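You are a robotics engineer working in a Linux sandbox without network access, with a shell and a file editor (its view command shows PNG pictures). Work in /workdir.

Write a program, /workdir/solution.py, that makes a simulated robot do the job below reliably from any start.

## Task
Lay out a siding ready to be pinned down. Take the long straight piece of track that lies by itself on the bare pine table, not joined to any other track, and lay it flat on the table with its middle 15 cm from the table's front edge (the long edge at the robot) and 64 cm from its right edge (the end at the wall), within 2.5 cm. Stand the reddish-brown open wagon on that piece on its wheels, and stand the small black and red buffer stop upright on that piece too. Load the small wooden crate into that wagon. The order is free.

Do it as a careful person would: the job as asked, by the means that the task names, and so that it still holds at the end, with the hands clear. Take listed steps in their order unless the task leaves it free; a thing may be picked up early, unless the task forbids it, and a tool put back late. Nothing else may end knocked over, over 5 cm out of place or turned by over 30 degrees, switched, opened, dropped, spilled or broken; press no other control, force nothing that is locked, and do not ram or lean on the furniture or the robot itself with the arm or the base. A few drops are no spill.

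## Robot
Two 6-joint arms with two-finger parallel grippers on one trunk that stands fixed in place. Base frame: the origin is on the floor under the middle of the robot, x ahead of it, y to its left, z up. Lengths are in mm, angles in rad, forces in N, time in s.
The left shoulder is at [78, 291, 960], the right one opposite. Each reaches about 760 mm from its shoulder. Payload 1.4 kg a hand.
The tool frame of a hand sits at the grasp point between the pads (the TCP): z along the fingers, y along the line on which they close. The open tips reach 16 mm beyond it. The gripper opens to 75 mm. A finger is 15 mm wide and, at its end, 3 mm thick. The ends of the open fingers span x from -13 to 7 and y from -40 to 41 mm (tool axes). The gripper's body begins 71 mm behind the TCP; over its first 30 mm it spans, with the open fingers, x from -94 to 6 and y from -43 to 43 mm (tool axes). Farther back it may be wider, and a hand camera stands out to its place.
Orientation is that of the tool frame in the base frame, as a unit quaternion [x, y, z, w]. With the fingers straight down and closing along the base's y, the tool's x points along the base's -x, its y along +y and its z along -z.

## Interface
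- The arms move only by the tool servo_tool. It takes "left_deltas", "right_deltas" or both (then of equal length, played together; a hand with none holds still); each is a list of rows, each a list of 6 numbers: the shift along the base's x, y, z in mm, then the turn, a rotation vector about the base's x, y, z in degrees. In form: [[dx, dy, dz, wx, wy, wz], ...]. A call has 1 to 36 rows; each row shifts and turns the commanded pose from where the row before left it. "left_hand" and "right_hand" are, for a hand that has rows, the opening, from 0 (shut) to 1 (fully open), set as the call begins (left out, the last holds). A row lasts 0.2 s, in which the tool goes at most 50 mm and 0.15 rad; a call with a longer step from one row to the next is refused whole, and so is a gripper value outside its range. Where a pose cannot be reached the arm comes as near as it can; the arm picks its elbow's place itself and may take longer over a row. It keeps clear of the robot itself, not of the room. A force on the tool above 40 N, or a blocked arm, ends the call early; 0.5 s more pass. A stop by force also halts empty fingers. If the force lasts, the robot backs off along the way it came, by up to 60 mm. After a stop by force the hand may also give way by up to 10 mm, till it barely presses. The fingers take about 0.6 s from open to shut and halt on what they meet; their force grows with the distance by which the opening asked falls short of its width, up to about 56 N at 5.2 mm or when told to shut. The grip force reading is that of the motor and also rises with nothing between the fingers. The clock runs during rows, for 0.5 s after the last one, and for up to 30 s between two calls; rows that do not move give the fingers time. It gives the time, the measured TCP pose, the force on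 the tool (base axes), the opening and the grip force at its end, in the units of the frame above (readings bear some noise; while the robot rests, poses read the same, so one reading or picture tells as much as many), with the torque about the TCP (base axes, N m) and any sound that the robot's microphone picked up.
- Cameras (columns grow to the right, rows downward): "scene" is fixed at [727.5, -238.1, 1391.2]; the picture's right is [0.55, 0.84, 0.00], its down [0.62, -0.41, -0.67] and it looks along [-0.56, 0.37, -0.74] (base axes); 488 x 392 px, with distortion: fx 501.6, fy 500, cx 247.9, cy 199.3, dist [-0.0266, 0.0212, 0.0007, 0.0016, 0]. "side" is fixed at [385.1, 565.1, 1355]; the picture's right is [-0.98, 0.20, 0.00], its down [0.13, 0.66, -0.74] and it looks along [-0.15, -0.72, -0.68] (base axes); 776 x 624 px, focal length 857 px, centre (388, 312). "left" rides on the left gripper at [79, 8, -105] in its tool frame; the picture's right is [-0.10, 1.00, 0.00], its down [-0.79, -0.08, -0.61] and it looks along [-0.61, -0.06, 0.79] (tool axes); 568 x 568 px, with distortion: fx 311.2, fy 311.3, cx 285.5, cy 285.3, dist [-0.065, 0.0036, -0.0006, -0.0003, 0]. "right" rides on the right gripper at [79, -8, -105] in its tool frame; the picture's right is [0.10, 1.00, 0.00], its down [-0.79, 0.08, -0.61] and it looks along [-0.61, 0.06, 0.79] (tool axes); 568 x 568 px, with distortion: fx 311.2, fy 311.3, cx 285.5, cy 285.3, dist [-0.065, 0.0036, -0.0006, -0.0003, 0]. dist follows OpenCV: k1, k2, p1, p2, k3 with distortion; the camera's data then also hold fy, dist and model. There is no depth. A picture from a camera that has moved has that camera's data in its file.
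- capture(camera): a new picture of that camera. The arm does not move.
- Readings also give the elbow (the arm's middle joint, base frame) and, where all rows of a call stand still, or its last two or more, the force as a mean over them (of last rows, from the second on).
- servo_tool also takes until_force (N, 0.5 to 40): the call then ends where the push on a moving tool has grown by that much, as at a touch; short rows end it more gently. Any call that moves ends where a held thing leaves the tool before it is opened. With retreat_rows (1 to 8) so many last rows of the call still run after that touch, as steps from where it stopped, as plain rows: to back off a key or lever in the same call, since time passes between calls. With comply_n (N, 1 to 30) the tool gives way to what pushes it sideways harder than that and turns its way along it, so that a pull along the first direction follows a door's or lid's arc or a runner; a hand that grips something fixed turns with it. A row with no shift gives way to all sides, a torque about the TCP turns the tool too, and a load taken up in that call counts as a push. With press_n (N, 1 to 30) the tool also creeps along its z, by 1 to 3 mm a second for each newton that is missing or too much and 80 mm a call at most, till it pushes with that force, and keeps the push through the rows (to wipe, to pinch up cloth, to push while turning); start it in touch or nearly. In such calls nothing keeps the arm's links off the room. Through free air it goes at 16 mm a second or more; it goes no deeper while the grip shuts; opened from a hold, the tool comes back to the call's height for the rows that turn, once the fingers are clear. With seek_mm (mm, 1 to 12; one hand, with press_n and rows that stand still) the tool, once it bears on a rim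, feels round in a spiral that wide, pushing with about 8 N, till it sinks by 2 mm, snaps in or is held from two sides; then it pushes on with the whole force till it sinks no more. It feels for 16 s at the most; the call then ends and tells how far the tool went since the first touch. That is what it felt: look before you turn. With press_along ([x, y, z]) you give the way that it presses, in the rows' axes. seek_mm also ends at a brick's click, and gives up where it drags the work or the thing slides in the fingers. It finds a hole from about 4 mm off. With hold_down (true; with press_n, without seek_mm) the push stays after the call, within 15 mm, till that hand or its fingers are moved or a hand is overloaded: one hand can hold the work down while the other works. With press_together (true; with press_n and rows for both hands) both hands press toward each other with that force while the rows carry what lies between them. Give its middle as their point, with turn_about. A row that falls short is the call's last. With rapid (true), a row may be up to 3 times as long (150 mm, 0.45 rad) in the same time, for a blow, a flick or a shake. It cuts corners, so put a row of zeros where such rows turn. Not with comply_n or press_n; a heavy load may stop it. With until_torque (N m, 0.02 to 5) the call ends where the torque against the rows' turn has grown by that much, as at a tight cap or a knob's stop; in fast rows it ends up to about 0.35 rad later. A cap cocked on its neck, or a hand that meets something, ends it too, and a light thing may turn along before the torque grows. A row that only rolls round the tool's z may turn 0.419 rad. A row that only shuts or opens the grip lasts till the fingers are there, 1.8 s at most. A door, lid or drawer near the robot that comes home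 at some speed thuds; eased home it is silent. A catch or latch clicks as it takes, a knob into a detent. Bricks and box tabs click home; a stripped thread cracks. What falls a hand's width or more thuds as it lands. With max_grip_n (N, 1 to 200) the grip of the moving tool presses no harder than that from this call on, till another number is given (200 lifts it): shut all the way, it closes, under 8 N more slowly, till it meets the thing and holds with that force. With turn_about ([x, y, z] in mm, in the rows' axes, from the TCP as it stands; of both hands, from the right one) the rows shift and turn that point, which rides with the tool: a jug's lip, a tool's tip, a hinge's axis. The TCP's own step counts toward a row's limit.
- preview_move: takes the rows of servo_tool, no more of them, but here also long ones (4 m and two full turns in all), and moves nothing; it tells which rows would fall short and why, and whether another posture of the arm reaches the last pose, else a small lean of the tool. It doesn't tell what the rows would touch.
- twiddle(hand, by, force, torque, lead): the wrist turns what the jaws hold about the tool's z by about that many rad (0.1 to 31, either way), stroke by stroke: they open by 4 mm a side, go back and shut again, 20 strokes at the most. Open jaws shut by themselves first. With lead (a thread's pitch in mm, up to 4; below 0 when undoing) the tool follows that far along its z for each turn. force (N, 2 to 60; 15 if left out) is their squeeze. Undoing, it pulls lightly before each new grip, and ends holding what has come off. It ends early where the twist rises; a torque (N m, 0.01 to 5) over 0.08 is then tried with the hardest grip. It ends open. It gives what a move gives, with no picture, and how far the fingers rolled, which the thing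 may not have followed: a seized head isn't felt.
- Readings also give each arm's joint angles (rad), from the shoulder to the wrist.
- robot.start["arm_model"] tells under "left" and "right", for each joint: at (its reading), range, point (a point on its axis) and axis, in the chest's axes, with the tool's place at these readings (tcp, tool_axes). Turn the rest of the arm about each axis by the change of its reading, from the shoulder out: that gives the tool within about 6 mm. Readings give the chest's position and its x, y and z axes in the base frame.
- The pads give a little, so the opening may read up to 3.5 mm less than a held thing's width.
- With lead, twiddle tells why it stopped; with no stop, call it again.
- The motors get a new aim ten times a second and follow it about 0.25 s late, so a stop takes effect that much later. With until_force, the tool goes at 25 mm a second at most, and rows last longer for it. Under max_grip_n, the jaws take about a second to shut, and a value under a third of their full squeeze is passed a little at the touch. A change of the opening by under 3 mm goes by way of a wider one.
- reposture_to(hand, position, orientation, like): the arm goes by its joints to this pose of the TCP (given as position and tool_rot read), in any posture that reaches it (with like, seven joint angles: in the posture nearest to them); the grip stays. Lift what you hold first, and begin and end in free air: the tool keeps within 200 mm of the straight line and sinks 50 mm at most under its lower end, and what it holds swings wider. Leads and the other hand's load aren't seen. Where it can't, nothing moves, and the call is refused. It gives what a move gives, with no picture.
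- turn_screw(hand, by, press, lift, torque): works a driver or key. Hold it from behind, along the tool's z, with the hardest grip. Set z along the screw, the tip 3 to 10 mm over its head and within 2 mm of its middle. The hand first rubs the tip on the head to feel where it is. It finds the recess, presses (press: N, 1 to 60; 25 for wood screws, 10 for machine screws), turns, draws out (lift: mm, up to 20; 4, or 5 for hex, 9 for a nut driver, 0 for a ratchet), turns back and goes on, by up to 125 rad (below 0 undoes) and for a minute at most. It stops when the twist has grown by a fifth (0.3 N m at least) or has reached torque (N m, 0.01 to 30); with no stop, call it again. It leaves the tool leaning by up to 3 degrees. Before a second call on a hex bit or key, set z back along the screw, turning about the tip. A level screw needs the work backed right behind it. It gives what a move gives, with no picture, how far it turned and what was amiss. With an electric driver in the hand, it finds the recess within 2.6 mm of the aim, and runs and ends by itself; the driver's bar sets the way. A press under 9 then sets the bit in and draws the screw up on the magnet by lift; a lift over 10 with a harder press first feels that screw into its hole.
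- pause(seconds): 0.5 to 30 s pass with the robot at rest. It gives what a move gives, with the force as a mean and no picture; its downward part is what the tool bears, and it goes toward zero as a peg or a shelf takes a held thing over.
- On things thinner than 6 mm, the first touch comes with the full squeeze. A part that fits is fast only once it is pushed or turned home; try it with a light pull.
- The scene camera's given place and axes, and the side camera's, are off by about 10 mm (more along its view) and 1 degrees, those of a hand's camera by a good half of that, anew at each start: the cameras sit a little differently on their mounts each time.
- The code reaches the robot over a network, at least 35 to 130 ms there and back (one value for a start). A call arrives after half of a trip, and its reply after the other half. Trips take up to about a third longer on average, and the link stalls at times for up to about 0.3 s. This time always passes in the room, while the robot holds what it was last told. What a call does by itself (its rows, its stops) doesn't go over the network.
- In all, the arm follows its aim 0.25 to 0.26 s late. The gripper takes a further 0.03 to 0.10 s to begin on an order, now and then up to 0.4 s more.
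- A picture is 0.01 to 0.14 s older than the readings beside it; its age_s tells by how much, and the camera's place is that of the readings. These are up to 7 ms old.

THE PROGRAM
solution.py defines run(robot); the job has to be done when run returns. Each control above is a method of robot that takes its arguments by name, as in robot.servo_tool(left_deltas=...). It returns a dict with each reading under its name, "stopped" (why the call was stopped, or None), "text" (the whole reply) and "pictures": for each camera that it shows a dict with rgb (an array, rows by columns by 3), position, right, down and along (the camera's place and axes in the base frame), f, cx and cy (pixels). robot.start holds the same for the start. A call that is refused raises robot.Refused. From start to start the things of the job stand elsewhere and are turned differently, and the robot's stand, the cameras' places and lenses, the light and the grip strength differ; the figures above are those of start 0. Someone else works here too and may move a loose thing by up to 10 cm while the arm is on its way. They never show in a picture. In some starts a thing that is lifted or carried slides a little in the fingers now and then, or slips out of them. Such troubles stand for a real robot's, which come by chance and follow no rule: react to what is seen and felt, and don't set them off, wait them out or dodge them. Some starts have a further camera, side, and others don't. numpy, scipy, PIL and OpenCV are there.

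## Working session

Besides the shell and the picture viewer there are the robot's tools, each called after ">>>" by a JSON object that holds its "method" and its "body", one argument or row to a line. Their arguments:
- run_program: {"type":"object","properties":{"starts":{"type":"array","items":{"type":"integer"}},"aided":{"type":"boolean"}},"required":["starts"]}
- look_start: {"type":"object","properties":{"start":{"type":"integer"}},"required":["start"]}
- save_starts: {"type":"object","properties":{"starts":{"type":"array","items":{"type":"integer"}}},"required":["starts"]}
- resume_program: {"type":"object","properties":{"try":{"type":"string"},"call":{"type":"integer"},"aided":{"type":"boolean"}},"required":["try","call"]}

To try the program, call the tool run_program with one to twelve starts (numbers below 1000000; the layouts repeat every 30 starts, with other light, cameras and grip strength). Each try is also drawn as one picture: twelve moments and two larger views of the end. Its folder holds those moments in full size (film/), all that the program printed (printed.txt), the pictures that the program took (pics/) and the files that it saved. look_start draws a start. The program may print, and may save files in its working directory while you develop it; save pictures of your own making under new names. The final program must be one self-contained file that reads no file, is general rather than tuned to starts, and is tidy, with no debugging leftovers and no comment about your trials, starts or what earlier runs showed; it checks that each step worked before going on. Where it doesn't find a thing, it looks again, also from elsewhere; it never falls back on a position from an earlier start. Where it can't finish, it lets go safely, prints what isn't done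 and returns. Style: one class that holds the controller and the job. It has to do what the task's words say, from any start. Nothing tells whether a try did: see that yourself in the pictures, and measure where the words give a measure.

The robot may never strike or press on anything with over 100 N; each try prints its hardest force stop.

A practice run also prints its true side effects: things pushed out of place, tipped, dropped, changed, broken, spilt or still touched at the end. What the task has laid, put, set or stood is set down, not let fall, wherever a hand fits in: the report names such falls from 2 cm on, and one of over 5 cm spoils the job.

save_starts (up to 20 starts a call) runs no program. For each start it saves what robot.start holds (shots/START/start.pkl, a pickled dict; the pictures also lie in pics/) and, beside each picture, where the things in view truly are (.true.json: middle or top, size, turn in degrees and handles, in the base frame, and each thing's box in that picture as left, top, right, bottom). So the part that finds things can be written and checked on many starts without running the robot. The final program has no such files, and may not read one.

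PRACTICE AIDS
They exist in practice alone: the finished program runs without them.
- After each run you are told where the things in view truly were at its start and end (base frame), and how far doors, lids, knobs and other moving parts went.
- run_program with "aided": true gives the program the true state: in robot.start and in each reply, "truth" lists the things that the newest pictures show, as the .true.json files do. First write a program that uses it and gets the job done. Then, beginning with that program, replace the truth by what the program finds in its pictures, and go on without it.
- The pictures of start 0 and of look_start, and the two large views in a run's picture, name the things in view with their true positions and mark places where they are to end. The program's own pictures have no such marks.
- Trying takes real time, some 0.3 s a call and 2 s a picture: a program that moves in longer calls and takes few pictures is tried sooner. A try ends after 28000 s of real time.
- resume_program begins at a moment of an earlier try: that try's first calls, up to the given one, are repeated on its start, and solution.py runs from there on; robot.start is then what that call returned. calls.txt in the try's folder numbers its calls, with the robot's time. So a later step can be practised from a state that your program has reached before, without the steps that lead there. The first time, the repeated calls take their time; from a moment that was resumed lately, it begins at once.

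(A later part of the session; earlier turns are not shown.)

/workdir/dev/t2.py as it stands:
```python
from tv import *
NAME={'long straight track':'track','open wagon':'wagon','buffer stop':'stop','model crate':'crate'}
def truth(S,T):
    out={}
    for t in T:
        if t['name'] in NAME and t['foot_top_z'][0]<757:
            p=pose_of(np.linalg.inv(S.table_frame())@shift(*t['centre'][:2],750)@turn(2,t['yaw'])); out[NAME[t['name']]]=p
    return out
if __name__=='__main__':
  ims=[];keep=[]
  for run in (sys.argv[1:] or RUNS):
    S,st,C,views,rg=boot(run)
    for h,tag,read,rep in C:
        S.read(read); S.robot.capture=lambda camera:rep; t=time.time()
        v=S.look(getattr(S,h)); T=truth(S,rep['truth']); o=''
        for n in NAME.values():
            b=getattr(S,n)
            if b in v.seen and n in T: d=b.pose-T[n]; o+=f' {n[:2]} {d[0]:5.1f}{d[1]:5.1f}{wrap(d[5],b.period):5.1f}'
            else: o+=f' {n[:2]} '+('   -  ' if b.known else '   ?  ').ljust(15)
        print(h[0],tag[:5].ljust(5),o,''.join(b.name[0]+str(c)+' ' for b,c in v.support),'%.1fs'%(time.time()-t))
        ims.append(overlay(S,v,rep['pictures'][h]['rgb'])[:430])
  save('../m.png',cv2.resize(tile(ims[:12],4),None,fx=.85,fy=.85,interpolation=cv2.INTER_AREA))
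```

```bash
cd /workdir/dev && sed -n 330,760p sol.py
```

```text
def make_things():
    """Each has its origin under its middle. A grip is (x, tip height, heading, width, cost)."""
    rails = [((-160, y, RAIL_HEIGHT), (160, y, RAIL_HEIGHT), "rail") for y in (-HALF_GAUGE, HALF_GAUGE)]
    ends = [((k * TRACK_END, k * 13, 1), (k * TRACK_END, -k * 13, 1), "solid") for k in (-1, 1)]
    track = make_body(
        "track", rails + ends, [(box(-TRACK_END, TRACK_END, -15, 15, 0, 2), "sleepers")], size=(172.5, 15, RAIL_HEIGHT),
        period=180, force=30,
        grips=[(x, 0, heading, 30, abs(x) / 8) for x in (-25, 0, 25) for heading in (0, 180)])
    wagon = make_body(
        "wagon", (), [(box(-34.7, 34.7, -15.4, 15.4, 14.4, 27.1), "red")], size=(41, 16.5, 28),
        period=180, force=15,
        grips=[(x, 12, heading, 33, abs(x) / 5) for x in (-14, 0, 14) for heading in (0, 180)])
    stand = np.r_[box(-12.6, 13.9, -11.9, 11.9, 0, 3), [[-10.7, -10, 16], [-10.7, 10, 16]]]
    stop = make_body(
        "buffer stop", (), [(stand, "dark"), (box(-14, -10.7, -14.7, 14.7, 12.3, 16.4), "red")],
        size=(14, 15, 17), period=360, force=12,
        grips=[(-12.4, 8.5, heading, 30, 0) for heading in (0, 180)])
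    crate = make_body(
        "crate", (), [(box(-8.8, 8.8, -8.8, 8.8, 0, 16.3), "tan")], size=(9, 9, 16), period=90, force=12,
        grips=[(0, 10.3, heading, 18, 0) for heading in (0, 90, 180, 270)])
    return track, wagon, stop, crate


def footprint(thing):
    """Points all over the underside of a thing, in its own frame."""
    xs, ys = (np.linspace(-half, half, 2 + int(half / 4)) for half in thing.size[:2])
    return np.array([[x, y, 0] for x in xs for y in ys])


def finger_points(gap):
    """Points over the lower parts of the fingers, and the corners of camera and gripper."""
    points = [[x, y, z] for z, front, thick in ((0, 6, 2.5), (10, 15, 4.2), (22, 26, 6.5), (38, 45, 13))
              for x in np.linspace(-6, front, 2 + front // 10) for y in (0, thick * (x < 7))]
    return np.concatenate([finger(np.array(points), gap, side) for side in (-1, 1)]
                          + [box(-105, 93, -40, 40, 87, 87)])


def distance(points, thing, hollow=False):
    """How far points are from the box of a thing, below zero inside; the wagon may be hollow."""
    local = carry(np.linalg.inv(frame(thing.pose)), points)
    beyond = np.concatenate([np.abs(local[..., :2]), local[..., 2:]], -1) - thing.size
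    apart = np.linalg.norm(np.maximum(beyond, 0), axis=-1) + np.minimum(beyond.max(-1), 0)
    if hollow and thing.name == "wagon":
        to_wall = (BED_SIZE - np.abs(local[..., :2])).min(-1)
        apart = np.maximum(apart, np.minimum(to_wall, local[..., 2] - BED_HEIGHT))
    return apart


def relative(thing, other):
    """The pose of a thing in the frame of another."""
    return pose_of(np.linalg.inv(frame(other.pose)) @ frame(thing.pose))


class Siding:
    """The controller and the job."""

    def __init__(self, robot):
        self.robot = robot
        self.arms = self.left, self.right = [make_arm(robot.start, side) for side in ("left", "right")]
        self.things = self.track, self.wagon, self.stop, self.crate = make_things()
        self.table, self.goal, self.done = np.array([0.0, 0.0]), None, False
        self.front = make_body("front edge", [((-500, 0, 0), (900, 0, 0), "unyellow")])
        self.seam = make_body("plank seam", [((-500, 0, 0), (900, 0, 0), "seam")])
        self.board = make_body("board edge", [((-8, 0, 0), (-900, 0, 0), "blue")])
        self.board_end = make_body("board end", [((0, 300, 0), (0, 8, 0), "blue")])
        self.right_edge = make_body("right edge", [((0, 10, 0), (0, 400, 0), "unyellow")])
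        self.marks = [self.front, self.seam, self.board, self.board_end, self.right_edge]
        self.read(robot.start)

    # ------------------------------------------------------------ where the hands are

    def read(self, reply):
        for arm in self.arms:
            rough = np.degrees(reply[arm.name + "_joint angles"])[JOINTS]
            arm.reading = read_hand(reply, arm.name)
            arm.joints = inverse(arm, arm.reading[None], rough, 3, 20)[0][0]
            arm.gap = reply[arm.name + "_finger_gap"]

    def table_frame(self):
        """The table in the base frame, from its turn and the distance of its front edge."""
        return turn(2, self.table[0]) @ shift(0, self.table[1], TABLE_HEIGHT)

    def hand(self, arm, view=None):
        """The hand's true frame on the table, now or when a picture was taken."""
        state = view or arm
        return np.linalg.inv(self.table_frame()) @ displaced(state.reading, arm.offset + state.slack)

    def as_read(self, arm, hands):
        """What the readings would be for true frames of the hand."""
        return displaced(self.table_frame() @ hands, -arm.offset - arm.slack)

    def aim_view(self, view):
        view.from_hand = np.linalg.inv(view.arm.mount) @ frame(view.arm.mount_error)
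        view.from_table = view.from_hand @ np.linalg.inv(self.hand(view.arm, view))
        view.eye = np.linalg.inv(view.from_table)[:3, 3]

    @staticmethod
    def to_camera(view, body):
        return (view.from_hand if body.held else view.from_table) @ frame(body.pose)

    # ------------------------------------------------------------ fitting pictures

    def take(self, arm, picture=None):
        picture = picture or self.robot.capture(camera=arm.name)["pictures"][arm.name]
        edges, classes = colour_maps(picture["rgb"])
        view = Record(arm=arm, reading=arm.reading, slack=arm.slack.copy(), gap=arm.gap, edges=edges,
                      classes=classes, size=np.array(picture["rgb"].shape[1::-1]), seen=[],
                      focal=np.array([picture["f"], picture.get("fy", picture["f"])]),
                      centre=np.array([picture["cx"], picture["cy"]]),
                      dist=picture.get("dist", [0.0] * 5))
        self.mask_hand(view)
        return view

    def mask_hand(self, view):
        """Mark what the gripper and its load hide."""
        self.aim_view(view)
        mask = np.zeros(view.size[::-1], np.uint8)
        rim = project(view, carry(view.from_hand, np.array([[-8, -70, 78], [-8, 70, 78]])))
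        fill(mask, np.r_[rim, rim + [0, 1000]])
        for side in (-1, 1):
            for piece in (FINGER_TIP, FINGER_ROOT):
                fill(mask, project(view, carry(view.from_hand, finger(piece, view.gap, side))))
        view.gripper = grow(mask, 4)
        if view.arm.load:
            self.paint(view, mask, view.arm.load, 3)
        view.hidden = grow(mask, 4)

    def paint(self, view, mask, thing, margin):
        """Fill in the box of a thing, cut into slices since the lens bends long edges."""
        length, width, height = np.add(thing.size, margin)
        cuts = np.linspace(-length, length, 2 + int(length / 30))
        for x0, x1 in zip(cuts, cuts[1:]):
            corners = carry(self.to_camera(view, thing), box(x0, x1, -width, width, 0, height))
            if corners[:, 2].min() > 10:
                fill(mask, project(view, corners))

    def measure(self, view, bodies, radius):
        """The edges of these bodies in a picture, as (view, body, points, pixels, normals)."""
        self.aim_view(view)
        result = []
        for body in bodies:
            to_camera, edges = self.to_camera(view, body), list(body.lines)
            if body is self.front and view.eye[1] < 0:
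                down = [0, 0, TOP_THICKNESS]
                edges = [(a - down, b - down, kind) for a, b, kind in edges if radius > 7]
            if body is self.track and view.eye[2] < HIGH_EYE:
                edges = edges[:2]
            if not body.lines:
                edges = [(corners[i], corners[j], kind) for corners, kind in body.parts
                         for i, j in outline(view, to_camera, corners)]
            hidden = np.zeros_like(view.hidden)
            if not body.held:
                hidden |= view.hidden
                for thing in self.things:
                    above = thing.size[2] + thing.pose[2] > body.pose[2] + 6
                    covers = body in self.marks or (body is self.track and above)
                    if thing.known and not thing.held and covers:
                        self.paint(view, hidden, thing, 4)
            found = [probe(view, to_camera, a, b, kind, radius,
                           view.gripper if body.held and body in self.things and kind != "red" else hidden)
                     for a, b, kind in edges]
            found = [edge for edge in found if edge and len(edge[0]) > 10 * (body in self.marks)]
            if found:
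                result.append((view, body, *map(np.concatenate, zip(*found))))
        return result

    def fit(self, work, blocks, radii, edges=()):
        """Adjust the blocks till the bodies lie on their edges. Work is a list of (view, bodies).

        The edges are sought anew within each radius; edges that are given are fitted first.
        """
        def residuals():
            for view, _ in work:
                self.aim_view(view)
            return np.concatenate([np.zeros(0)] + [
                ((project(view, carry(self.to_camera(view, body), points)) - pixels) * normals).sum(1)
                for view, body, points, pixels, normals in edges])

        if edges:
            adjust(blocks, residuals, 100)
        for radius in radii:
            edges = [edge for view, bodies in work for edge in self.measure(view, bodies, radius)]
            adjust(blocks, residuals, max(0.5, radius / 5))
        errors = np.split(np.abs(residuals()), np.cumsum([len(edge[2]) for edge in edges]))
        return [(edge[1], int((error < 1).sum())) for edge, error in zip(edges, errors)]

    def calibrate(self, arm, views):
        """Find how the camera sits on its mount from the fingertips in its pictures."""
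        view, tips = views[0], []
        for side in (-1, 1):
            corners = finger(FINGER_TIP, view.gap, side)
            lines = [(corners[i], corners[j], "dark")
                     for i, j in outline(view, view.from_hand, corners) if min(i, j) < 4]
            tips.append(make_body("finger", lines))
            tips[-1].held = True
        a, b = (np.array([line[k] for tip in tips for line in tip.lines]) for k in (0, 1))
        points = np.concatenate([a + share * (b - a) for share in np.linspace(0.05, 0.95, 8)])
        along = np.tile(project(view, carry(view.from_hand, b))
                        - project(view, carry(view.from_hand, a)), (8, 1))
        normal = along[:, ::-1] * [2, -2] / np.linalg.norm(along, axis=1)[:, None]
        shifts = np.mgrid[-13:14, -13:14, -13:14].reshape(3, -1).T
        pixels = project(view, carry(view.from_hand, points + shifts[:, None]))
        dark = sum(np.clip(each.edges["dark"], -0.6, 0) for each in views) / len(views)
        contrast = np.clip(sample(dark, pixels - normal) - sample(dark, pixels + normal), -0.1, 0.25)
        best = shifts[(contrast.mean(1) - 2e-5 * (shifts ** 2).sum(1)).argmax()]
        arm.mount_error[:] = np.r_[best, 0, 0, 0]
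        self.fit([(each, tips) for each in views],
                 [(arm.mount_error, 0, np.array([4, 4, 4, 0.5, 0.5, 0.5]))], (3, 2, 2))
        for each in views:
            self.mask_hand(each)

    # ------------------------------------------------------------ finding things

    def top_view(self, view, image, xs, ys, z=0.0):
        """A map of a picture on a level grid of the table, and where the camera sees that grid."""
        points = np.dstack([*np.meshgrid(xs, ys), np.full((len(ys), len(xs)), z)])
        pixels = project(view, carry(view.from_table, points))
        return sample(image, pixels), sample(view.hidden, pixels, 1) == 0

    def evidence(self, view, thing, xs, ys):
        """For each part of a thing, how much the table looks like it there (-1 to 1, 0 unseen)."""
        def square(width):
            return np.ones((int(width / 2 / (xs[1] - xs[0])) * 2 + 1,) * 2)

        maps = []
        for _, kind in thing.parts:
            image, valid = self.top_view(view, view.classes[kind], xs, ys)
            grid = np.dstack([*np.meshgrid(xs, ys), np.zeros(image.shape)])
            if kind == "sleepers":
                image = np.minimum(1.3 * cv2.blur(image, (5, 1)), 1)
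            if kind in ("tan", "sleepers"):
                valid &= self.bare(grid, 3)
            if kind == "tan" and self.track.known and not self.track.held:
                unstriped = cv2.morphologyEx(image, cv2.MORPH_OPEN, square(7))
                image = np.where(distance(grid, self.track) < 3, unstriped, image)
            if thing is self.wagon:
                pine = self.top_view(view, view.classes["pine"], xs, ys)[0]
                image = np.maximum(image, cv2.morphologyEx(image, cv2.MORPH_CLOSE, square(31)) - pine)
            maps.append(((2 * image - 1) * valid).astype(np.float32))
        return maps, valid

    def bare(self, points, margin):
        """Whether points are over the bare table, at least margin from its edge and the board."""
        x, y = points[..., 0], points[..., 1]
        return (y > margin) & ((y < self.board.pose[1] - margin) | (x > self.board.pose[0] + margin))

    def match(self, view, thing, pose, reach, turns):
        """The best place of a thing within reach of a pose, how sure it is and how much shows."""
        grain = 2.0 if thing is self.track else 1.0
        eye, shapes = view.eye, []
        for angle in turns:
            parts = [carry(frame(pose + [0, 0, 0, 0, 0, angle]), part) for part, _ in thing.parts]
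            shapes.append([eye[:2] + (p[:, :2] - eye[:2]) * eye[2] / (eye[2] - p[:, 2:]) for p in parts])
        corners = np.concatenate([part for shape in shapes for part in shape])
        low, room = corners.min(0) - 6 * grain, int(reach / grain)
        size = np.ceil((corners.max(0) - low) / grain).astype(int) + 7
        xs, ys = (low[i] + grain * np.arange(-room, size[i] + room) for i in (0, 1))
        maps, valid = self.evidence(view, thing, xs, ys)
        away = (np.mgrid[-room:room + 1, -room:room + 1] ** 2).sum(0) * grain / max(room, 1) / reach
        best = None
        for angle, shape in zip(turns, shapes):
            labels = np.zeros(size[::-1], np.uint8)
            for number, part in enumerate(shape):
                fill(labels, (part - low) / grain, number + 1)
            masks = [labels == number + 1 for number in range(len(shape))]
            ring = (grow(labels, 4) > 0) & (labels == 0)
            score = sum(cv2.matchTemplate(
                image, (mask / max(mask.sum(), 1) - 0.5 * ring / ring.sum()).astype(np.float32),
                cv2.TM_CCORR) for image, mask in zip(maps, masks)) - 0.02 * away - 1e-5 * abs(angle)
            if best is None or score.max() > best[0]:
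                best = score.max(), angle, np.unravel_index(score.argmax(), score.shape), masks, ring
        _, angle, (row, column), masks, ring = best
        window = np.s_[row:row + size[1], column:column + size[0]]
        valid = valid[window]
        shown = min((mask & valid).sum() / max(mask.sum(), 1) for mask in masks)
        inside = min(image[window][mask].sum() / max((mask & valid).sum(), 1)
                     for image, mask in zip(maps, masks))
        around = max(image[window][ring].sum() / max((ring & valid).sum(), 1) for image in maps)
        step = np.array([column - room, row - room]) * grain * (1 - (pose[2] + thing.size[2] / 2) / eye[2])
        return Record(pose=pose + [*step, 0, 0, 0, angle], sure=(inside - around) / 2, shown=shown)

    def hunt(self, view, thing):
        """The best match of a thing anywhere on the bare table within the arms' reach."""
        xs, ys = np.arange(-200, self.board.pose[0] + 200, 3.0), np.arange(0, self.board.pose[1] + 30, 3.0)
        maps, _ = self.evidence(view, thing, xs, ys)
        width = {"track": 9, "wagon": 9}.get(thing.name, 5)
        score = cv2.blur(maps[0], (width, width)) - 0.5 * cv2.blur(maps[0], (3 * width, 3 * width))
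        if thing is self.stop:
            score = np.minimum(score + 0.5, cv2.dilate(maps[1], np.ones((11, 11)))) - 0.5
        if thing is self.track:
            score = cv2.blur(score, (61, 7))
        hits = []
        for _ in range(4):
            row, column = np.unravel_index(score.argmax(), score.shape)
            if score[row, column] < -0.1:
                break
            cv2.circle(score, (int(column), int(row)), 12, -1.0, -1)
            spot = np.array([xs[column], ys[row]])
            spot += (view.eye[:2] - spot) * thing.size[2] / 2 / view.eye[2]
            pose = np.r_[spot, 0, 0, 0, 0]
            if thing is self.track:
                hit = self.match(view, thing, pose, 130, np.arange(-45, 46, 3))
            else:
                hit = self.match(view, thing, pose, 20, np.arange(0, thing.period, 15))
            hits.append(self.follow(view, thing, hit.pose))
            if hits[-1].sure > 0.7:
                break
        hits = [hit for hit in hits if hit.shown > 0.55 and self.bare(hit.pose, 5)]
        return max(hits, key=lambda hit: hit.sure, default=None)

    def follow(self, view, thing, pose):
        """The match of a thing near a pose, at the height of what bears it there."""
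        pose = pose.copy()
        if thing is self.track:
            return self.follow_track(view, pose)
        on_track = self.track.known and not self.track.held and distance(pose[None, :3], self.track)[0] < 1
        pose[2] = RAIL_HEIGHT * on_track
        return self.match(view, thing, pose, 22, np.arange(-12, 13, 6 if thing is self.crate else 3))

    def follow_track(self, view, pose):
        """The match of the track near a pose. A lengthwise shift counts only if most of it shows."""
        hit = self.match(view, self.track, pose, 24, np.arange(-3, 3.1, 0.75))
        axes = frame(pose)[:2, :2]
        if view.eye[2] > MIDDLE_EYE:
            slid = self.match(view, self.track, hit.pose, 110, [0])
            doubt = 10 if view.eye[2] > HIGH_EYE else 25
            if slid.shown > 0.85 and abs((slid.pose - pose)[:2] @ axes[:, 0]) > doubt:
                return slid
        along, across = (hit.pose - pose)[:2] @ axes
        if self.track.known and abs(across) < 8:
            hit.pose[:2] -= along * axes[:, 0]
        return hit

    def loaded(self, thing):
        return thing is self.crate and thing.known and not thing.held and thing.pose[2] > BED_HEIGHT - 1

    def wood_in_wagon(self, view):
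        """Whether the crate shows through the wagon's open top; None if that is not in view."""
        grid = np.dstack([*np.mgrid[-30:31, -11:12], np.full((61, 23), self.wagon.size[2])])
        pixels = project(view, carry(self.to_camera(view, self.wagon), grid))
        shown = sample(view.hidden, pixels, 1) == 0
        wood = cv2.blur(sample(view.classes["tan"], pixels) * shown, (11, 11), borderType=cv2.BORDER_CONSTANT)
        return True if wood.max() > 0.7 else False if shown.mean() > 0.9 and wood.max() < 0.3 else None

    def spot(self, view, thing):
        """Look for a thing in a picture, first where it was. Tells whether it was seen."""
        if thing is self.crate and (self.loaded(thing) or not thing.known):
            wood = self.wood_in_wagon(view) if self.wagon in view.seen else None
            if wood:
                thing.pose[:], thing.known = self.wagon.pose + [0, 0, BED_HEIGHT, 0, 0, 0], True
            if wood is not False and thing.known:
                return bool(wood)
            thing.known = False
        near = self.follow(view, thing, thing.pose) if thing.known else None
        enough = 0.35 if thing is self.crate else 0.45
        hit = near if near and near.sure > enough and near.shown > 0.22 else None
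        if not hit or hit.sure < 0.6:
            far = self.hunt(view, thing)
            if far and far.sure > (hit.sure + 0.15 if hit else 0.6 if thing.known else 0.5):
                hit = far
        if hit:
            thing.pose[:], thing.known = hit.pose, True
        elif near and near.shown > 0.75 and near.sure < 0.3:
            thing.known = False
        return bool(hit)

    def spot_all(self, view):
        for thing in self.things:
            if not thing.held and self.spot(view, thing):
                view.seen.append(thing)

    def look(self, arm):
        """Take a picture; update where the hand, its load and all things in view are."""
        view, reckoned = self.take(arm), self.hand(arm)[0, 3]
        same = 0 if arm.looked_from is None else np.exp(-np.abs(arm.joints - arm.looked_from).max() / 20)
        blocks = [(view.slack, same * arm.slack, READING_DRIFT * (1 - 0.75 * same)),
                  (arm.offset, arm.offset.copy(), READING_DRIFT * 0.4 * (1 - same))]
        marks = [mark for mark in self.marks if mark.known]
        if arm.load and arm.load is not self.crate:
            slide = (arm.load.pose, arm.load.grasped, np.array([4, 0.7, 3, 1, 5, 1.0]))
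            self.fit([(view, [arm.load])], [slide], (14, 6, 3, 3))
            self.mask_hand(view)
        self.fit([(view, marks)], blocks, (36 - 20 * same, 10, 4))
        before = {thing: thing.pose.copy() for thing in self.things if thing.known}
        self.spot_all(view)
        sharp = [thing for thing in view.seen if not self.loaded(thing)]
        blocks += [(thing.pose, thing.pose.copy(), np.array([0.3, 3, 0, 0, 0, 1] if thing is self.track
                                                            else [6, 3, 0, 0, 0, 6])) for thing in sharp]
        view.support = self.fit([(view, marks + sharp)], blocks, (5, 3, 3))
        for thing in sharp:
            faint = dict(view.support).get(thing, 0) < (30 if thing is self.track else 5)
            if faint and thing in before and np.abs(thing.pose - before[thing])[:2].max() < 10:
                thing.pose[:] = before[thing]
        arm.slack, arm.looked_from = view.slack.copy(), arm.joints
        if arm.load is self.track:  # lengthwise, the readings tell a short move better than a low view
            arm.slack[:3] += (reckoned - self.hand(arm)[0, 3]) * self.table_frame()[:3, 0]
        return view

    # ------------------------------------------------------------ finding the table

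    def front_edge_in(self, view):
        """The line behind which the pine begins, as (strength, turn, distance) in the base frame."""
        self.table[:] = 0
        self.aim_view(view)
        xs, ys = np.arange(0, 900, 4.0), np.arange(-600, 600, 4.0)
        pine, valid = self.top_view(view, view.classes["pine"], xs, ys)
        pine = cv2.GaussianBlur(cv2.morphologyEx(pine, cv2.MORPH_CLOSE, np.ones((13, 13))), (0, 0), 1.5)
        valid = grow((~valid).astype(np.uint8), 5) == 0
        points = np.dstack(np.meshgrid(xs, ys))[valid]
        slope = np.dstack(np.gradient(pine)[::-1])[valid]
        lines = []
        for angle in np.arange(-170, -9, 1.0):
            normal = turn(2, angle)[:2, 1]
            bins = ((points @ normal + 1200) / 4).astype(int)
            rise = np.convolve(np.bincount(bins, slope @ normal, 600), [1, 2, 1], "same")
            score = rise - 0.03 * np.cumsum(np.bincount(bins, pine[valid] > 0.8, 600))
            lines.append((score.max(), angle, score.argmax() * 4 - 1198))
        return max(lines)

    def strongest(self, views, kind, axis, xs, ys, sign=1, z=0.0):
        """Where along one table axis the pictures show the clearest straight edge across it."""
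        votes = 0
        for view in views:
            image, valid = self.top_view(view, view.edges[kind], xs, ys, z)
            valid = grow((~valid).astype(np.uint8), 4) == 0
            before, after = np.roll(image, 3, 1 - axis), np.roll(image, -3, 1 - axis)
            step = image - np.maximum(before, after) if kind == "seam" else sign * (after - before)
            votes = votes + (ramp(step, EDGE_CONTRAST[kind], 4 * EDGE_CONTRAST[kind]) * valid).sum(axis)
        votes = np.convolve(votes[4:-4], np.hanning(9) / 4, "same")
        return (xs, ys)[axis][4 + votes.argmax()], votes.max()
```

```bash
cd /workdir/dev && sed -n 760,1330p sol.py
```

```text
    def fit_table(self, views, radii, things=(), edges=()):
        """Fit the table's lines and the errors of the readings to all these pictures at once."""
        marks = [mark for mark in self.marks if mark.known]
        blocks = [(self.table, self.table.copy(), np.array([3.0, 30.0]))]
        blocks += [(arm.offset, 0, READING_ERROR) for arm in self.arms]
        blocks += [(view.slack, 0, 1.2 * READING_DRIFT) for view in views]
        for mark in marks[1:]:
            across = 0 if mark in (self.board_end, self.right_edge) else 1
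            blocks.append((mark.pose, mark.pose.copy(), 30 * np.eye(6)[across]))
        blocks += [(thing.pose, thing.pose.copy(), 8 * ON_TABLE) for thing in things]
        support = self.fit([(view, marks + [thing for thing in things if thing.known])
                            for view in views], blocks, radii, edges)
        for view in views:
            if np.linalg.norm(view.slack[:3]) > 27:
                view.slack[:] = 0
        if self.board_end.known:
            self.board.pose[0], self.board_end.pose[1] = self.board_end.pose[0], self.board.pose[1]
        return {mark.name: sum(count for body, count in support if body is mark) for mark in marks}

    def chart(self, views):
        """Find the lines of the table one after the other; each sharpens the search for the next."""
        for body in (*self.marks, *self.things):
            body.known = body is self.front
        lines, edges = [self.front_edge_in(view) for view in views], []
        for view, (strength, *line) in zip(views, lines):
            self.table[:] = line
            if strength > 0.2 * max(lines)[0] and abs(line[0] - max(lines)[1]) < 20:
                edges += self.measure(view, [self.front], 15)
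        self.table[:] = max(lines)[1:]
        self.fit_table(views, (20, 8), edges=edges)
        near = np.arange(-100, 400, 2.0)
        y, _ = self.strongest(views, "grey", 1, near, np.arange(190, 420, 3.0), 1, BOARD_HEIGHT)
        self.board.pose[:3], self.board.known = (400, y, BOARD_HEIGHT), True
        self.fit_table(views, (35, 12, 5))
        y, votes = self.strongest(views, "seam", 1, near, np.arange(115, self.board.pose[1] - 25, 1.0))
        self.seam.pose[1], self.seam.known = y, votes > 25
        self.fit_table(views, (15, 5, 3))
        behind = np.arange(10, 150, 2.0) + self.board.pose[1]
        x, votes = self.strongest(views, "grey", 0, np.arange(200, 700, 3.0), behind, -1, BOARD_HEIGHT)
        self.board_end.pose[:3], self.board_end.known = (x, self.board.pose[1], BOARD_HEIGHT), votes > 15
        x, votes = self.strongest(views, "grey", 0, np.arange(700, 1300, 4.0), np.arange(10, 400, 3.0))
        self.right_edge.pose[0], self.right_edge.known = x, votes > 15
        self.fit_table(views, (12, 4))
        for view in views:
            view.seen = []
            self.spot_all(view)
        support = self.fit_table(views, (12, 8, 4, 3, 3), self.things)
        return min(support.get(mark.name, 0) for mark in (self.front, self.board, self.right_edge)) > 25

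    def survey(self):
        """Look the table over with both hands, chart it and find the things."""
        if not self.table.any():
            first = [self.take(arm, self.robot.start["pictures"][arm.name]) for arm in self.arms]
            self.table[:] = max(self.front_edge_in(view) for view in first)[1:]
        for rise in (0, -35, 15):
            views = self.views_from(
                (self.left, 110, 130, 160 + rise, rise / 3, 5), (self.left, 240, 90, 160 + rise, 10, 12),
                (self.right, 470, 90, 160 + rise, rise / 3, 18), (self.right, 290, 110, 160 + rise, 25, 8))
            for arm in self.arms:
                arm.offset[:] = 0
                self.calibrate(arm, [view for view in views if view.arm is arm])
            if self.chart(views):
                x = self.right_edge.pose[0] - GOAL_FROM_RIGHT
                views += self.views_from(
                    (self.right, x + 150, 90, 160, 0, 16), (self.right, x + 110, 140, 150, -8, 19),
                    (self.right, x + 30, 130, 160, 8, 20), (self.right, x - 130, 120, 160, 0, 3),
                    (self.left, x - 20, 120, 165, 0, 22), (self.left, x - 140, 110, 160, 0, 3))
                if self.chart(views):
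                    self.goal = np.array([self.right_edge.pose[0] - GOAL_FROM_RIGHT, GOAL_FROM_FRONT])
                    return
        raise Trouble("the edges of the table were not found")

    def views_from(self, *posts):
        views = []
        for arm, *post in posts:
            self.travel(arm, hand_frame(*post))
            views.append(self.take(arm))
        return views

    def look_over(self, wanted):
        """Look from above, from one place after another, till all the wanted things were seen."""
        wanted, points = list(wanted), [(-130, 0, 5), (40, 0, 8), (-270, 0, 0), (90, 70, 5), (-90, 70, 0),
                                        (170, 0, 20), (0, -40, 5), (-200, 40, 0)]
        for x, heading, lean in points:
            hand = hand_frame(self.goal[0] + x, 130, 160, heading, lean)
            costs = [inverse(arm, (self.table_frame() @ hand)[None], arm.home)[1][0] + 2 * arm.parked
                     for arm in self.arms]
            if min(costs) < 9:
                arm = self.arms[int(np.argmin(costs))]
                self.travel(arm, hand)
                view = self.look(arm)
                wanted = [thing for thing in wanted if thing not in view.seen]
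            if not wanted:
                return
        raise Trouble("not seen anywhere: " + ", ".join(thing.name for thing in wanted))

    # ------------------------------------------------------------ moving

    def servo(self, arm, rows, **options):
        for first in range(0, len(rows), 36):
            reply = self.robot.servo_tool(**{arm.name + "_deltas": rows[first:first + 36].tolist()}, **options)
            self.read(reply)
            if arm.load and arm.gap < arm.load.grips[0][3] - 6:
                self.let_go(arm).known = False
                raise Trouble("the load has slipped out of the fingers")
            if reply["stopped"]:
                arm.side[:] = 0
                raise Trouble(f"the {arm.name} arm was stopped: {reply['stopped']}")

    def open_to(self, arm, gap, **options):
        self.servo(arm, np.zeros((2, 6)), **{arm.name + "_hand": float(min(gap / FULL_GAP, 1))}, **options)

    def route(self, arm, joints, goal, pace):
        """Joint readings, a row's time apart, that lead the hand straight to a goal."""
        start, wanted = forward(arm, joints)[0], self.as_read(arm, goal)
        far = np.linalg.norm(difference(wanted, start)[3:]) > 30
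        truly = inverse(arm, self.table_frame() @ goal[None], joints * [1, 1, 1, 1, 1, not far], 30)[0]
        end = inverse(arm, displaced(forward(arm, truly)[0], -arm.offset - arm.slack), truly, 10)[0][0]
        reached = forward(arm, end)[0][:3, 3]
        if np.linalg.norm(reached - wanted[:3, 3]) > 15:
            raise Trouble(f"a place is out of the {arm.name} arm's reach")
        way = reached - start[:3, 3]
        count = int(np.ceil(max(np.linalg.norm(way) / pace, np.abs(end - joints).max() / 4, 1)))
        share = np.linspace(0, 1, count + 1)[1:, None]
        share -= 0.1 * np.sin(2 * np.pi * share)
        between = joints + share * (end - joints)
        hands = forward(arm, between)[0]
        hands[:, :3, 3] = start[:3, 3] + share * way
        return inverse(arm, hands, between, 6)[0]

    def move(self, arm, *goals, pace=28.0):
        """Go through hand frames in straight lines, leading each joint by its friction."""
        path = [arm.joints]
        for goal in goals:
            path.extend(self.route(arm, path[-1], goal, pace))
        commands = [arm.joints + arm.side * JOINT_PLAY]
        for before, after in zip(path, path[1:]):
            arm.side = np.clip(arm.side + (after - before) / 0.08, -1, 1)
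            commands.append(after + arm.side * JOINT_PLAY)
        tools = forward(arm, np.array(commands))[0] @ np.linalg.inv(HAND_IN_TOOL)
        rows = []
        for row in difference(tools[1:], tools[:-1]):
            parts = 1 + int(max(np.linalg.norm(row[:3]) / 49, np.linalg.norm(row[3:]) / 8.4))
            rows += [row / parts] * parts
        self.servo(arm, np.array(rows + [np.zeros(6)]))
        error = difference(forward(arm, path[-1])[0], arm.reading)
        if np.linalg.norm(error * [1, 1, 0.6, 2, 2, 2]) > 20:
            arm.failed.append(goals[-1])
            raise Trouble(f"the {arm.name} arm did not get where it was sent")

    def miss(self, arm, goal):
        """By how many mm the hand misses a goal; what counts most lies along the closing line."""
        error = pose_of(np.linalg.inv(goal) @ self.hand(arm))
        return np.linalg.norm(error * [0.4, 1, 0.5, 0.4, 0.2, 0.5])

    def settle(self, arm, goal, tolerance, pace=8.0):
        for _ in range(4):
            self.move(arm, goal, pace=pace)
            if self.miss(arm, goal) < tolerance:
                break

    def raised(self, arm, height):
        """The hand as it is, but at least that high."""
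        hand = self.hand(arm)
        return shift(z=max(0, height - hand[2, 3])) @ hand

    def park(self, arm):
        if not arm.parked:
            rest = np.linalg.inv(self.table_frame()) @ hand_frame(*PARKING[arm.name])
            self.move(arm, self.raised(arm, HOVER + 20), rest)
            arm.parked = True

    def travel(self, arm, goal):
        """Take an empty hand to a place above the things, with the other arm out of the way."""
        self.park(self.right if arm is self.left else self.left)
        arm.parked = False
        if np.linalg.norm((goal - self.hand(arm))[:2, 3]) > 100:
            self.move(arm, self.raised(arm, HOVER + 10), shift(z=25 * (goal[2, 3] < 100)) @ goal, goal)
        else:
            self.move(arm, self.raised(arm, HOVER), goal)

    # ------------------------------------------------------------ planning

    def effort(self, arm, hands, rise=45.0):
        """How awkward it is for an arm to reach these frames and to rise from them; inf if it can't."""
        cost, joints = 0, arm.home * [1, 1, 1, 1, 1, 0]
        high = shift(z=rise) @ hands
        for goals, rounds in ((self.table_frame() @ hands, 22), (self.table_frame() @ high, 6),
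                              (self.as_read(arm, high), 6), (self.as_read(arm, hands), 6)):
            joints, miss = inverse(arm, goals, joints, rounds)
            spare = np.minimum(joints - arm.limits[:, 0], arm.limits[:, 1] - joints).min(1)
            clear = (carry(goals, HAND_HULL)[..., ::2] - SHOULDER_PLATE).max(-1).min(-1)
            awkward = (ramp(joints[:, 2], 55, LEAST_ELBOW) ** 2 * 2 + ramp(spare, 18, 0) ** 2 * 4
                       + ramp(clear, 20, 0) * 2)
            cost = np.maximum(cost, np.where((miss < 0.5) & (spare > 0) & (clear > 0), awkward, np.inf))
        for failed in arm.failed:
            error = difference(hands, failed) * [1, 1, 0.2, 2, 2, 1]
            cost += 20 * ramp(np.linalg.norm(error, axis=1), 50, 20)
        return cost

    def room(self, points, *ignored):
        """For each set of points, how near it comes to the board or to a thing that isn't ignored."""
        board = Record(name="board", size=(600, 300, BOARD_HEIGHT),
                       pose=np.r_[self.board.pose[:2] + [-600, 300], 0, 0, 0, 0])
        others = [thing for thing in self.things if thing.known and not thing.held and thing not in ignored]
        return np.min([distance(points, other, True) for other in others + [board]], axis=(0, -1))

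    def opening(self, hands, thing, bearer):
        """For each hand the best gap to open to around a thing, and the cost of the tightness."""
        ignored = [thing, bearer, bearer and self.track]
        margins = np.array([3.0] if bearer is self.wagon else [10, 7, 5, 3.5, 2.5])
        gaps = thing.grips[0][3] + 2 * margins
        play = np.array([np.minimum(margin, self.room(carry(hands, finger_points(gap)), *ignored) + 1)
                         for margin, gap in zip(margins, gaps)])
        best = play.max(0)
        return gaps[play.argmax(0)], np.where(best < 2, np.inf, 12 * ramp(best, 7, 2) ** 2)

    def plan(self, thing, places):
        """The easiest arm, hold and place to move a thing by, or None."""
        if not places:
            return None
        targets = np.array([self.target(place) for place in places])
        bearer = places[0].on
        free = self.room(carry(targets, footprint(thing)), thing, bearer, bearer and self.track)
        place_cost = [place.cost for place in places] + np.where(free < 5, np.inf, 6 * ramp(free, 30, 5) ** 2)
        best = None
        for arm in self.arms:
            if thing.held:
                holds, gaps = np.linalg.inv(frame(thing.pose))[None], [FULL_GAP]
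                hold_cost = np.array([0 if arm.load is thing else np.inf])
            else:
                options = [(hand_frame(x, 0, z + 6 * abs(np.sin(np.radians(lean))), heading, lean),
                            cost + abs(lean) / (3 if thing is self.track else 8))
                           for x, z, heading, _, cost in thing.grips for lean in (0, 8, 16, 24, 32, 39, -10)]
                holds = np.array([hold for hold, _ in options])
                picks = frame(thing.pose) @ holds
                gaps, tight = self.opening(picks, thing, self.track if thing.pose[2] > 1 else None)
                detour = np.abs(difference(picks, self.hand(arm))[:, 5]) / 90
                hold_cost = [cost for _, cost in options] + tight + self.effort(arm, picks)
                hold_cost += 1.5 if arm.parked else np.minimum(detour, 1.5)
            pairs = [(i, j) for i in np.argsort(hold_cost)[:14] for j in np.argsort(place_cost)[:90]
                     if np.isfinite(hold_cost[i] + place_cost[j])]
            if not pairs:
                continue
            i, j = np.array(pairs).T
            drops = targets[j] @ holds[i]
            cost = hold_cost[i] + place_cost[j] + self.effort(arm, drops)
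            swing = wrap(np.array([place.pose[5] for place in places]) - self.where(thing)[5]
                         + (bearer.pose[5] if bearer else 0))
            cost += self.opening(drops, thing, bearer)[1] + np.abs(swing[j]) / 120
            if bearer:
                cost[np.abs(drops[:, :3, 1] @ frame(bearer.pose)[:3, 0]) > 0.5] = np.inf
            k = cost.argmin()
            if np.isfinite(cost[k]) and (best is None or cost[k] < best.cost):
                best = Record(cost=cost[k], arm=arm, hold=holds[i[k]], gap=gaps[i[k]], place=places[j[k]])
        return best

    @staticmethod
    def target(place):
        return frame(place.pose) if place.on is None else frame(place.on.pose) @ frame(place.pose)

    def places_for(self, thing):
        """Where a thing is to end: poses on what bears it, each with a cost."""
        def place(on, x, y, z, yaw, cost):
            return Record(on=on, pose=np.array([x, y, z, 0, 0, yaw], float), cost=cost)

        if thing is self.track:
            return [place(None, *self.goal, 0, 180 * np.round(self.where(thing)[5] / 180), 0)]
        if thing is self.crate:
            return [place(self.wagon, 0, 0, BED_HEIGHT, yaw, 0) for yaw in range(0, 360, 90)]
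        if thing is self.stop:
            return [place(self.track, x, 0, RAIL_HEIGHT, yaw, (140 - abs(x)) / 25 + 3 * ((x > 0) == (yaw > 0)))
                    for x in (-140, -115, -90, -60, 60, 90, 115, 140) for yaw in (0, 180)]
        xs = np.arange(-75, 76, 25)
        return [place(self.track, x, 0, RAIL_HEIGHT, yaw, abs(x) / 60) for x in xs for yaw in (0, 180)]

    def from_path(self, points):
        """How far each set of points is from the ground that the track has yet to cross."""
        start = self.track.pose * ON_TABLE
        way = np.r_[self.goal - start[:2], 0, 0, 0, wrap(-start[5], 180)] * (not self.track_laid())
        steps = [Record(name="track", size=(*self.track.size[:2], 100), pose=start + share * way)
                 for share in np.linspace(0, 1, 9)]
        return np.min([distance(points, step) for step in steps], axis=(0, -1))

    def places_aside(self, thing):
        """Places on the bare table where a thing can wait, clear of the track's way."""
        if thing is self.track:
            return [Record(on=None, pose=thing.taken_from, cost=0)]
        rows = (50, 85, (GOAL_FROM_FRONT + 15 + self.board.pose[1]) / 2)
        poses = np.array([[x, y, 0, 0, 0, yaw] for x in self.goal[0] + np.arange(-270, 121, 30)
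                          for y in rows for yaw in range(0, 360, 45)])
        clear = self.from_path(carry(np.array([frame(pose) for pose in poses]), footprint(thing)))
        now = self.where(thing)
        way, turned = np.linalg.norm(poses[:, :2] - now[:2], axis=1), wrap(poses[:, 5] - now[5])
        costs = (way / 70 + 4 * (poses[:, 5] % min(thing.period, 180) != 0)
                 + ramp(clear, 30, 14) * 3 + ramp(carry(self.table_frame(), poses[:, :3])[:, 0], 320, 270) * 6)
        if self.track_laid():
            costs += np.abs(poses[:, 0] - self.goal[0] + 50) / 30
        futile = (way < 25) & (np.abs(wrap(turned, min(thing.period, 180))) < 20) & (not thing.held)
        return [Record(on=None, pose=poses[i], cost=costs[i]) for i in np.flatnonzero((clear > 14) & ~futile)]

    def where(self, thing):
        """The pose of a thing on the table, also while it is held."""
        holder = [arm for arm in self.arms if arm.load is thing]
        return pose_of(self.hand(holder[0]) @ frame(thing.pose)) if holder else thing.pose

    def choose(self, thing, aside):
        """A plan to the thing's own place, or else, or if so told, to one where it can wait."""
        bearer = {self.wagon: self.track, self.stop: self.track, self.crate: self.wagon}.get(thing)
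        plan = None
        if not aside and (bearer is None or bearer.known):
            plan = self.plan(thing, self.places_for(thing))
        if plan is None and (thing.held or thing is not self.track):
            plan = self.plan(thing, self.places_aside(thing))
        return plan

    # ------------------------------------------------------------ picking and placing

    def approach(self, thing, aside):
        """Bring an open hand over a thing and plan anew by what it sees there, till the plan stands."""
        for attempt in range(5):
            plan = self.choose(thing, aside)
            if plan is None:
                raise Trouble(f"there is no way to take the {thing.name}")
            hover = frame(thing.pose) @ plan.hold
            hover[2, 3] = HOVER
            if attempt and self.miss(plan.arm, hover) < 20:
                return plan
            self.travel(plan.arm, hover)
            if thing not in self.look(plan.arm).seen:
                thing.known = False
                plan.arm.failed.append(frame(thing.pose) @ plan.hold)
                raise Trouble(f"the {thing.name} is not where it was")
        raise Trouble(f"the hand does not come to rest over the {thing.name}")

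    def grasp(self, thing, plan):
        arm = plan.arm
        self.open_to(arm, plan.gap)
        above = thing.size[2] + 7 - plan.hold[2, 3]
        for height, tolerance in ((above, 2.0), (3 * (thing is self.track), 2.0)):
            for _ in range(4):
                goal = shift(z=height) @ frame(thing.pose) @ plan.hold
                self.settle(arm, goal, 1.2)
                seen = thing in self.look(arm).seen
                miss = self.miss(arm, shift(z=height) @ frame(thing.pose) @ plan.hold)
                if miss > 20 or not thing.known or (height == above and not seen):
                    arm.failed.append(goal)
                    raise Trouble(f"the {thing.name} has moved")
                if miss < tolerance:
                    break
        if thing is self.track:
            self.move(arm, shift(z=-3) @ frame(thing.pose) @ plan.hold, pace=3)
        self.open_to(arm, 0, max_grip_n=thing.force)
        self.servo(arm, np.zeros((2, 6)))
        if abs(arm.gap - thing.grips[0][3] + 1) > 3.5:
            self.open_to(arm, max(plan.gap, arm.gap + 6))
            raise Trouble(f"the fingers did not close on the {thing.name}")
        inside = pose_of(np.linalg.inv(self.hand(arm)) @ frame(thing.pose))
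        inside[[1, 3, 5]] = 0, 0, 90 * np.round(inside[5] / 90)
        thing.taken_from, thing.pose, thing.grasped = thing.pose, inside.copy(), inside
        thing.held, thing.placed, arm.load = True, False, thing
        if thing is self.wagon and self.loaded(self.crate):
            self.crate.known = False

    def let_go(self, arm):
        thing = arm.load
        thing.pose[:] = self.where(thing) * [1, 1, 1, 0, 0, 1]
        thing.held, arm.load = False, None
        return thing

    def holding_at(self, arm, target, height):
        """The hand frame that holds the load that high over a target."""
        return shift(z=height) @ target @ np.linalg.inv(frame(arm.load.pose))

    def bring(self, arm, target):
        """Carry the load over a target, as low as what lies on the way allows."""
        thing = arm.load
        points = np.r_[carry(frame(thing.pose), footprint(thing)), finger_points(arm.gap)]
        now = frame(self.where(thing) * ON_TABLE)
        for height in (18, 30, 42, 48):
            start, end = self.holding_at(arm, now, height), self.holding_at(arm, target, height - target[2, 3])
            readings = forward(arm, self.route(arm, self.route(arm, arm.joints, start, 100)[-1], end, 8))[0]
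            hands = np.linalg.inv(self.table_frame()) @ displaced(readings, arm.offset + arm.slack)
            if height > target[2, 3] + 10 and self.room(carry(hands, points)).min() > 8.5:
                break
        self.settle(arm, start, 3)
        self.look(arm)
        self.move(arm, self.holding_at(arm, target, height - target[2, 3]), pace=16)
        self.look(arm)

    def set_down(self, arm, place, aside):
        thing = arm.load
        for _ in range(4):
            target = self.target(place)
            self.bring(arm, target)
            bearer_there = place.on is None or place.on.known
            free = self.room(carry(self.target(place), footprint(thing)), place.on)
            if bearer_there and free > 3 and np.abs(self.target(place) - target)[:2, 3].max() < 15:
                break
            plan = self.choose(thing, aside)
            if plan is None:
                raise Trouble(f"the place for the {thing.name} is no longer free")
            place = plan.place
        tolerance = 3.0 if place.on is None else 1.1 if thing is self.wagon else 1.6
        above, lowest = 6.0, -2.5
        if place.on is self.wagon:
            rim = self.wagon.size[2] - BED_HEIGHT
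            tips = carry(np.linalg.inv(frame(thing.pose)), finger_points(arm.gap))[:, 2].min()
            above, lowest = rim + 7, rim + 5.5 - tips
        for _ in range(6):
            self.settle(arm, self.holding_at(arm, self.target(place), above), 0.6 * tolerance, 5)
            self.look(arm)
            miss = self.miss(arm, self.holding_at(arm, self.target(place), above))
            if miss > 12 or (place.on and not place.on.known):
                raise Trouble(f"the place for the {thing.name} has moved")
            if miss < tolerance:
                break
        self.move(arm, self.holding_at(arm, self.target(place), lowest), pace=2.5)
        self.release(arm, place.on)
        thing.pose[2] = self.target(place)[2, 3]

    def release(self, arm, bearer=None):
        """Open the fingers and rise. Fingers caught between the wagon's walls first go a little up."""
        gap = self.opening(self.hand(arm)[None], arm.load, bearer)[0][0]
        self.open_to(arm, gap)
        for _ in range(3):
            if bearer is self.wagon and arm.gap < gap - 2:
                self.open_to(arm, 0)
                self.move(arm, shift(z=4) @ self.hand(arm), pace=2.5)
                self.open_to(arm, gap)
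        self.let_go(arm)
        self.move(arm, self.raised(arm, HOVER + 5), pace=8)

    def transfer(self, thing, aside=False):
        """Move a thing to its place or aside, and see how it stands there."""
        plan = self.choose(thing, aside) if thing.held else self.approach(thing, aside)
        if plan is None:
            raise Trouble(f"there is no place for the {thing.name}")
        if aside or thing.held or not self.stands(thing, strict=True):
            if not thing.held:
                self.grasp(thing, plan)
            self.set_down(plan.arm, plan.place, aside)
            self.open_to(plan.arm, FULL_GAP)
            if thing is self.track:
                self.look_over([thing])
            elif thing not in self.look(plan.arm).seen:
                thing.known = False
        thing.placed = thing.known and self.stands(thing, strict=True)

    def recover(self):
        """After trouble, take the hands up and open those that hold nothing."""
        for arm in self.arms:
            if not arm.parked:
                self.move(arm, shift(z=10) @ self.raised(arm, 20 if arm.load else HOVER), pace=8)
                if not arm.load:
                    self.open_to(arm, FULL_GAP)

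    def leave(self, arm):
        """Lower whatever is still held till it is borne, let go of it and clear the hand away."""
        if arm.load:
            depth = max(self.where(arm.load)[2], 0) + 2
            down = np.tile([0, 0, -2.0, 0, 0, 0], (int(min(depth / 2 + 1, 36)), 1))
            self.read(self.robot.servo_tool(**{arm.name + "_deltas": down.tolist()}, until_force=8))
            self.release(arm)
        self.park(arm)

    def attempt(self, action, *arguments):
        """Do something; tells whether it went without trouble."""
        try:
            action(*arguments)
        except (Trouble, self.robot.Refused) as trouble:
            print("Trouble:", trouble)
            return False
        return True

    # ------------------------------------------------------------ the job

    def stands(self, thing, strict=False):
        """Whether a thing is where the job wants it. Strict is for a look from close by."""
        if thing is self.track:
            return (np.linalg.norm(thing.pose[:2] - self.goal) < (9 if strict else 18)
                    and abs(wrap(thing.pose[5], 180)) < 8)
        if thing is self.crate:
            return self.loaded(thing)
        x, y, _, _, _, yaw = relative(thing, self.track)
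        if thing is self.stop:
            return abs(x) < 155 and abs(y) < (4 if strict else 6)
        return abs(x) < 135 and abs(y) + 19 * abs(np.sin(np.radians(yaw))) < (2 if strict else 4.5)

    def track_laid(self):
        return self.track.placed and self.stands(self.track)

    def undone(self):
        return [thing for thing in self.things if not self.loaded(thing)
                and not (thing.known and thing.placed and self.stands(thing))]

    def in_the_way(self):
        return [thing for thing in self.things[1:] if not self.loaded(thing)
                and self.from_path(carry(frame(thing.pose), footprint(thing))) < 10]

    def hinders(self, other, thing):
        """Whether a thing could be taken if another one were not there."""
        other.known = False
        plan = self.choose(thing, False)
        other.known = True
        return plan is not None and not self.loaded(other)

    def step(self):
        """Do the next move of the job, or see that the job is done."""
        if self.goal is None:
            self.survey()
        for thing in self.things:
            if thing.held:
                self.transfer(thing, thing is not self.track and not self.track_laid())
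        missing = [thing for thing in self.things if not thing.known]
        if missing:
            self.look_over(missing)
        if not self.undone() or (not self.track_laid() and (self.track.placed or not self.in_the_way())):
            self.look_over(self.things)
        if not self.undone():
            self.done = True
            return
        thing = self.undone()[0]
        movable = self.in_the_way() if thing is self.track else []
        if not movable and self.choose(thing, False) is None:
            movable = [other for other in self.things[1:] if other is not thing and self.hinders(other, thing)]
        if movable:
            plans = [self.choose(other, True) for other in movable]
            self.transfer(movable[int(np.argmin([plan.cost if plan else np.inf for plan in plans]))], True)
        else:
            self.transfer(thing)

    def run(self):
        troubles = 0
        for _ in range(24):
            if not self.attempt(self.step):
                troubles += 1
                self.attempt(self.recover)
            if self.done or troubles > 8:
                break
        for arm in self.arms:
            self.attempt(self.leave, arm)
        if self.done:
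            print("The siding is laid out.")
        else:
            print("Not done:", ", ".join(f"the {thing.name} is not in its place" for thing in self.undone())
                  or "the last check")


def run(robot):
    Siding(robot).run()
```

```bash
cd /workdir/dev && cat t6.py && cat g2.py && cat mk.sh && cat ed.py && ls ../runs ../shots | head -80
```

```text
# offline planner test on the true layouts
from t2 import *
import json
for s in (map(int,sys.argv[1:]) if sys.argv[1:] else range(30)):
    st=pickle.load(open(f'../shots/{s}/start.pkl','rb')); S=Siding(Record(start=st))
    import glob
    TT=[t for f in glob.glob(f'../shots/{s}/pics/*.true.json') for t in json.load(open(f))['things']]
    tr=[t for t in TT if t['name'][:4]=='long' and t['centre'][2]<755][0]['centre']
    S.table[:]=-45,(tr[0]+tr[1])*.70711-70; T=truth(S,TT)
    if len(T)<4: print(s,'missing'); continue
    for n in T: getattr(S,n).pose[:]=T[n]; getattr(S,n).known=True
    S.goal=np.array([T['track'][0]+30,150]); S.board.pose[:3]=S.goal[0]+156,273,10
    S.look_over=lambda w:None; out=[]; t=time.time()
    def transfer(thing,aside=False):
        p=S.choose(thing,aside)
        if p is None: out.append('FAIL '+thing.name); raise Trouble
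        lean=np.degrees(np.arccos(p.hold[2,2])); thing.pose[:]=pose_of(S.target(p.place)); thing.placed=S.stands(thing)
        out.append(f"{thing.name[:2]}{'' if thing.placed else '>'}:{p.arm.name[0]} c{p.cost:.0f} l{lean:.0f} g{p.gap-thing.grips[0][3]:.0f}")
        S.left.parked=p.arm is not S.left; S.right.parked=not S.left.parked
    S.transfer=transfer
    try:
        for k in range(12):
            S.step()
            if S.done: break
    except Trouble: pass
    print(s,' | '.join(out),'%.0fs'%(time.time()-t))
from rl import *
st,calls,fs,ST=load('018_start20'); no=max(ST); S,arm=restore('018_start20',no); S.look(arm)
print(S.table,S.stop.pose,carry(S.table_frame(),S.stop.pose[None,:3]),S.left.offset,S.right.offset,S.left.limits.T)
for arm in S.arms:
  for heading in (0,180):
    for lean in (-30,-20,-10,0,8,16,24,32,39):
        h=(frame(S.stop.pose)@hand_frame(-12.4,0,8.5+6*abs(np.sin(np.radians(lean))),heading,lean))[None]
        j=arm.home*[1,1,1,1,1,0]; o=''
        for g,r in ((S.table_frame()@h,22),(S.table_frame()@shift(z=45)@h,6),(S.as_read(arm,shift(z=45)@h),6),(S.as_read(arm,h),6)):
            j,m=inverse(arm,g,j,r); sp=np.minimum(j-arm.limits[:,0],arm.limits[:,1]-j)[0]
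            o+=' | m%.1f sp%.0f(%d) cl%.0f'%(m[0],sp.min(),sp.argmin(),(carry(g,HAND_HULL)[...,::2]-SHOULDER_PLATE).max(-1).min(-1)[0])
        print(arm.name[0],heading,lean,o,j[0].round(0))
#!/bin/sh
cd /workdir/dev
if [ "$1" = clean ]; then cp sol.py ../solution.py; else cat sol.py dbg.py > ../solution.py; fi
python3 -m py_compile ../solution.py
def sub(*pairs, f='/workdir/dev/sol.py'):
    s=open(f).read()
    for a,b in zip(pairs[::2],pairs[1::2]):
        assert s.count(a)==1,(s.count(a),a)
        s=s.replace(a,b)
    open(f,'w').write(s)
../runs:
003_start0
004_start1
004_start12
004_start17
004_start2
004_start24
004_start26
004_start27
004_start5
005_start0
006_start0
007_start0
008_start0
009_start0
010_start0
010_start1
010_start2
010_start3
010_start4
010_start5
010_start6
010_start7
010_start8
010_start9
011_start3
012_start0
012_start3
012_start4
013_start4
014_start1
014_start2
014_start4
014_start5
014_start8
015_start0
015_start11
015_start14
015_start2
015_start5
015_start8
016_start0
016_start10
016_start11
016_start12
016_start3
016_start6
016_start7
016_start9
017_start0
017_start13
017_start14
017_start15
017_start16
017_start17
017_start18
017_start19
017_start20
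017_start21
018_start15
018_start20
018_start22
018_start23
018_start24
018_start25
018_start26
018_start27
018_start28
018_start29
019_start20

../shots:
0
1
10
11
12
13
14
15
```

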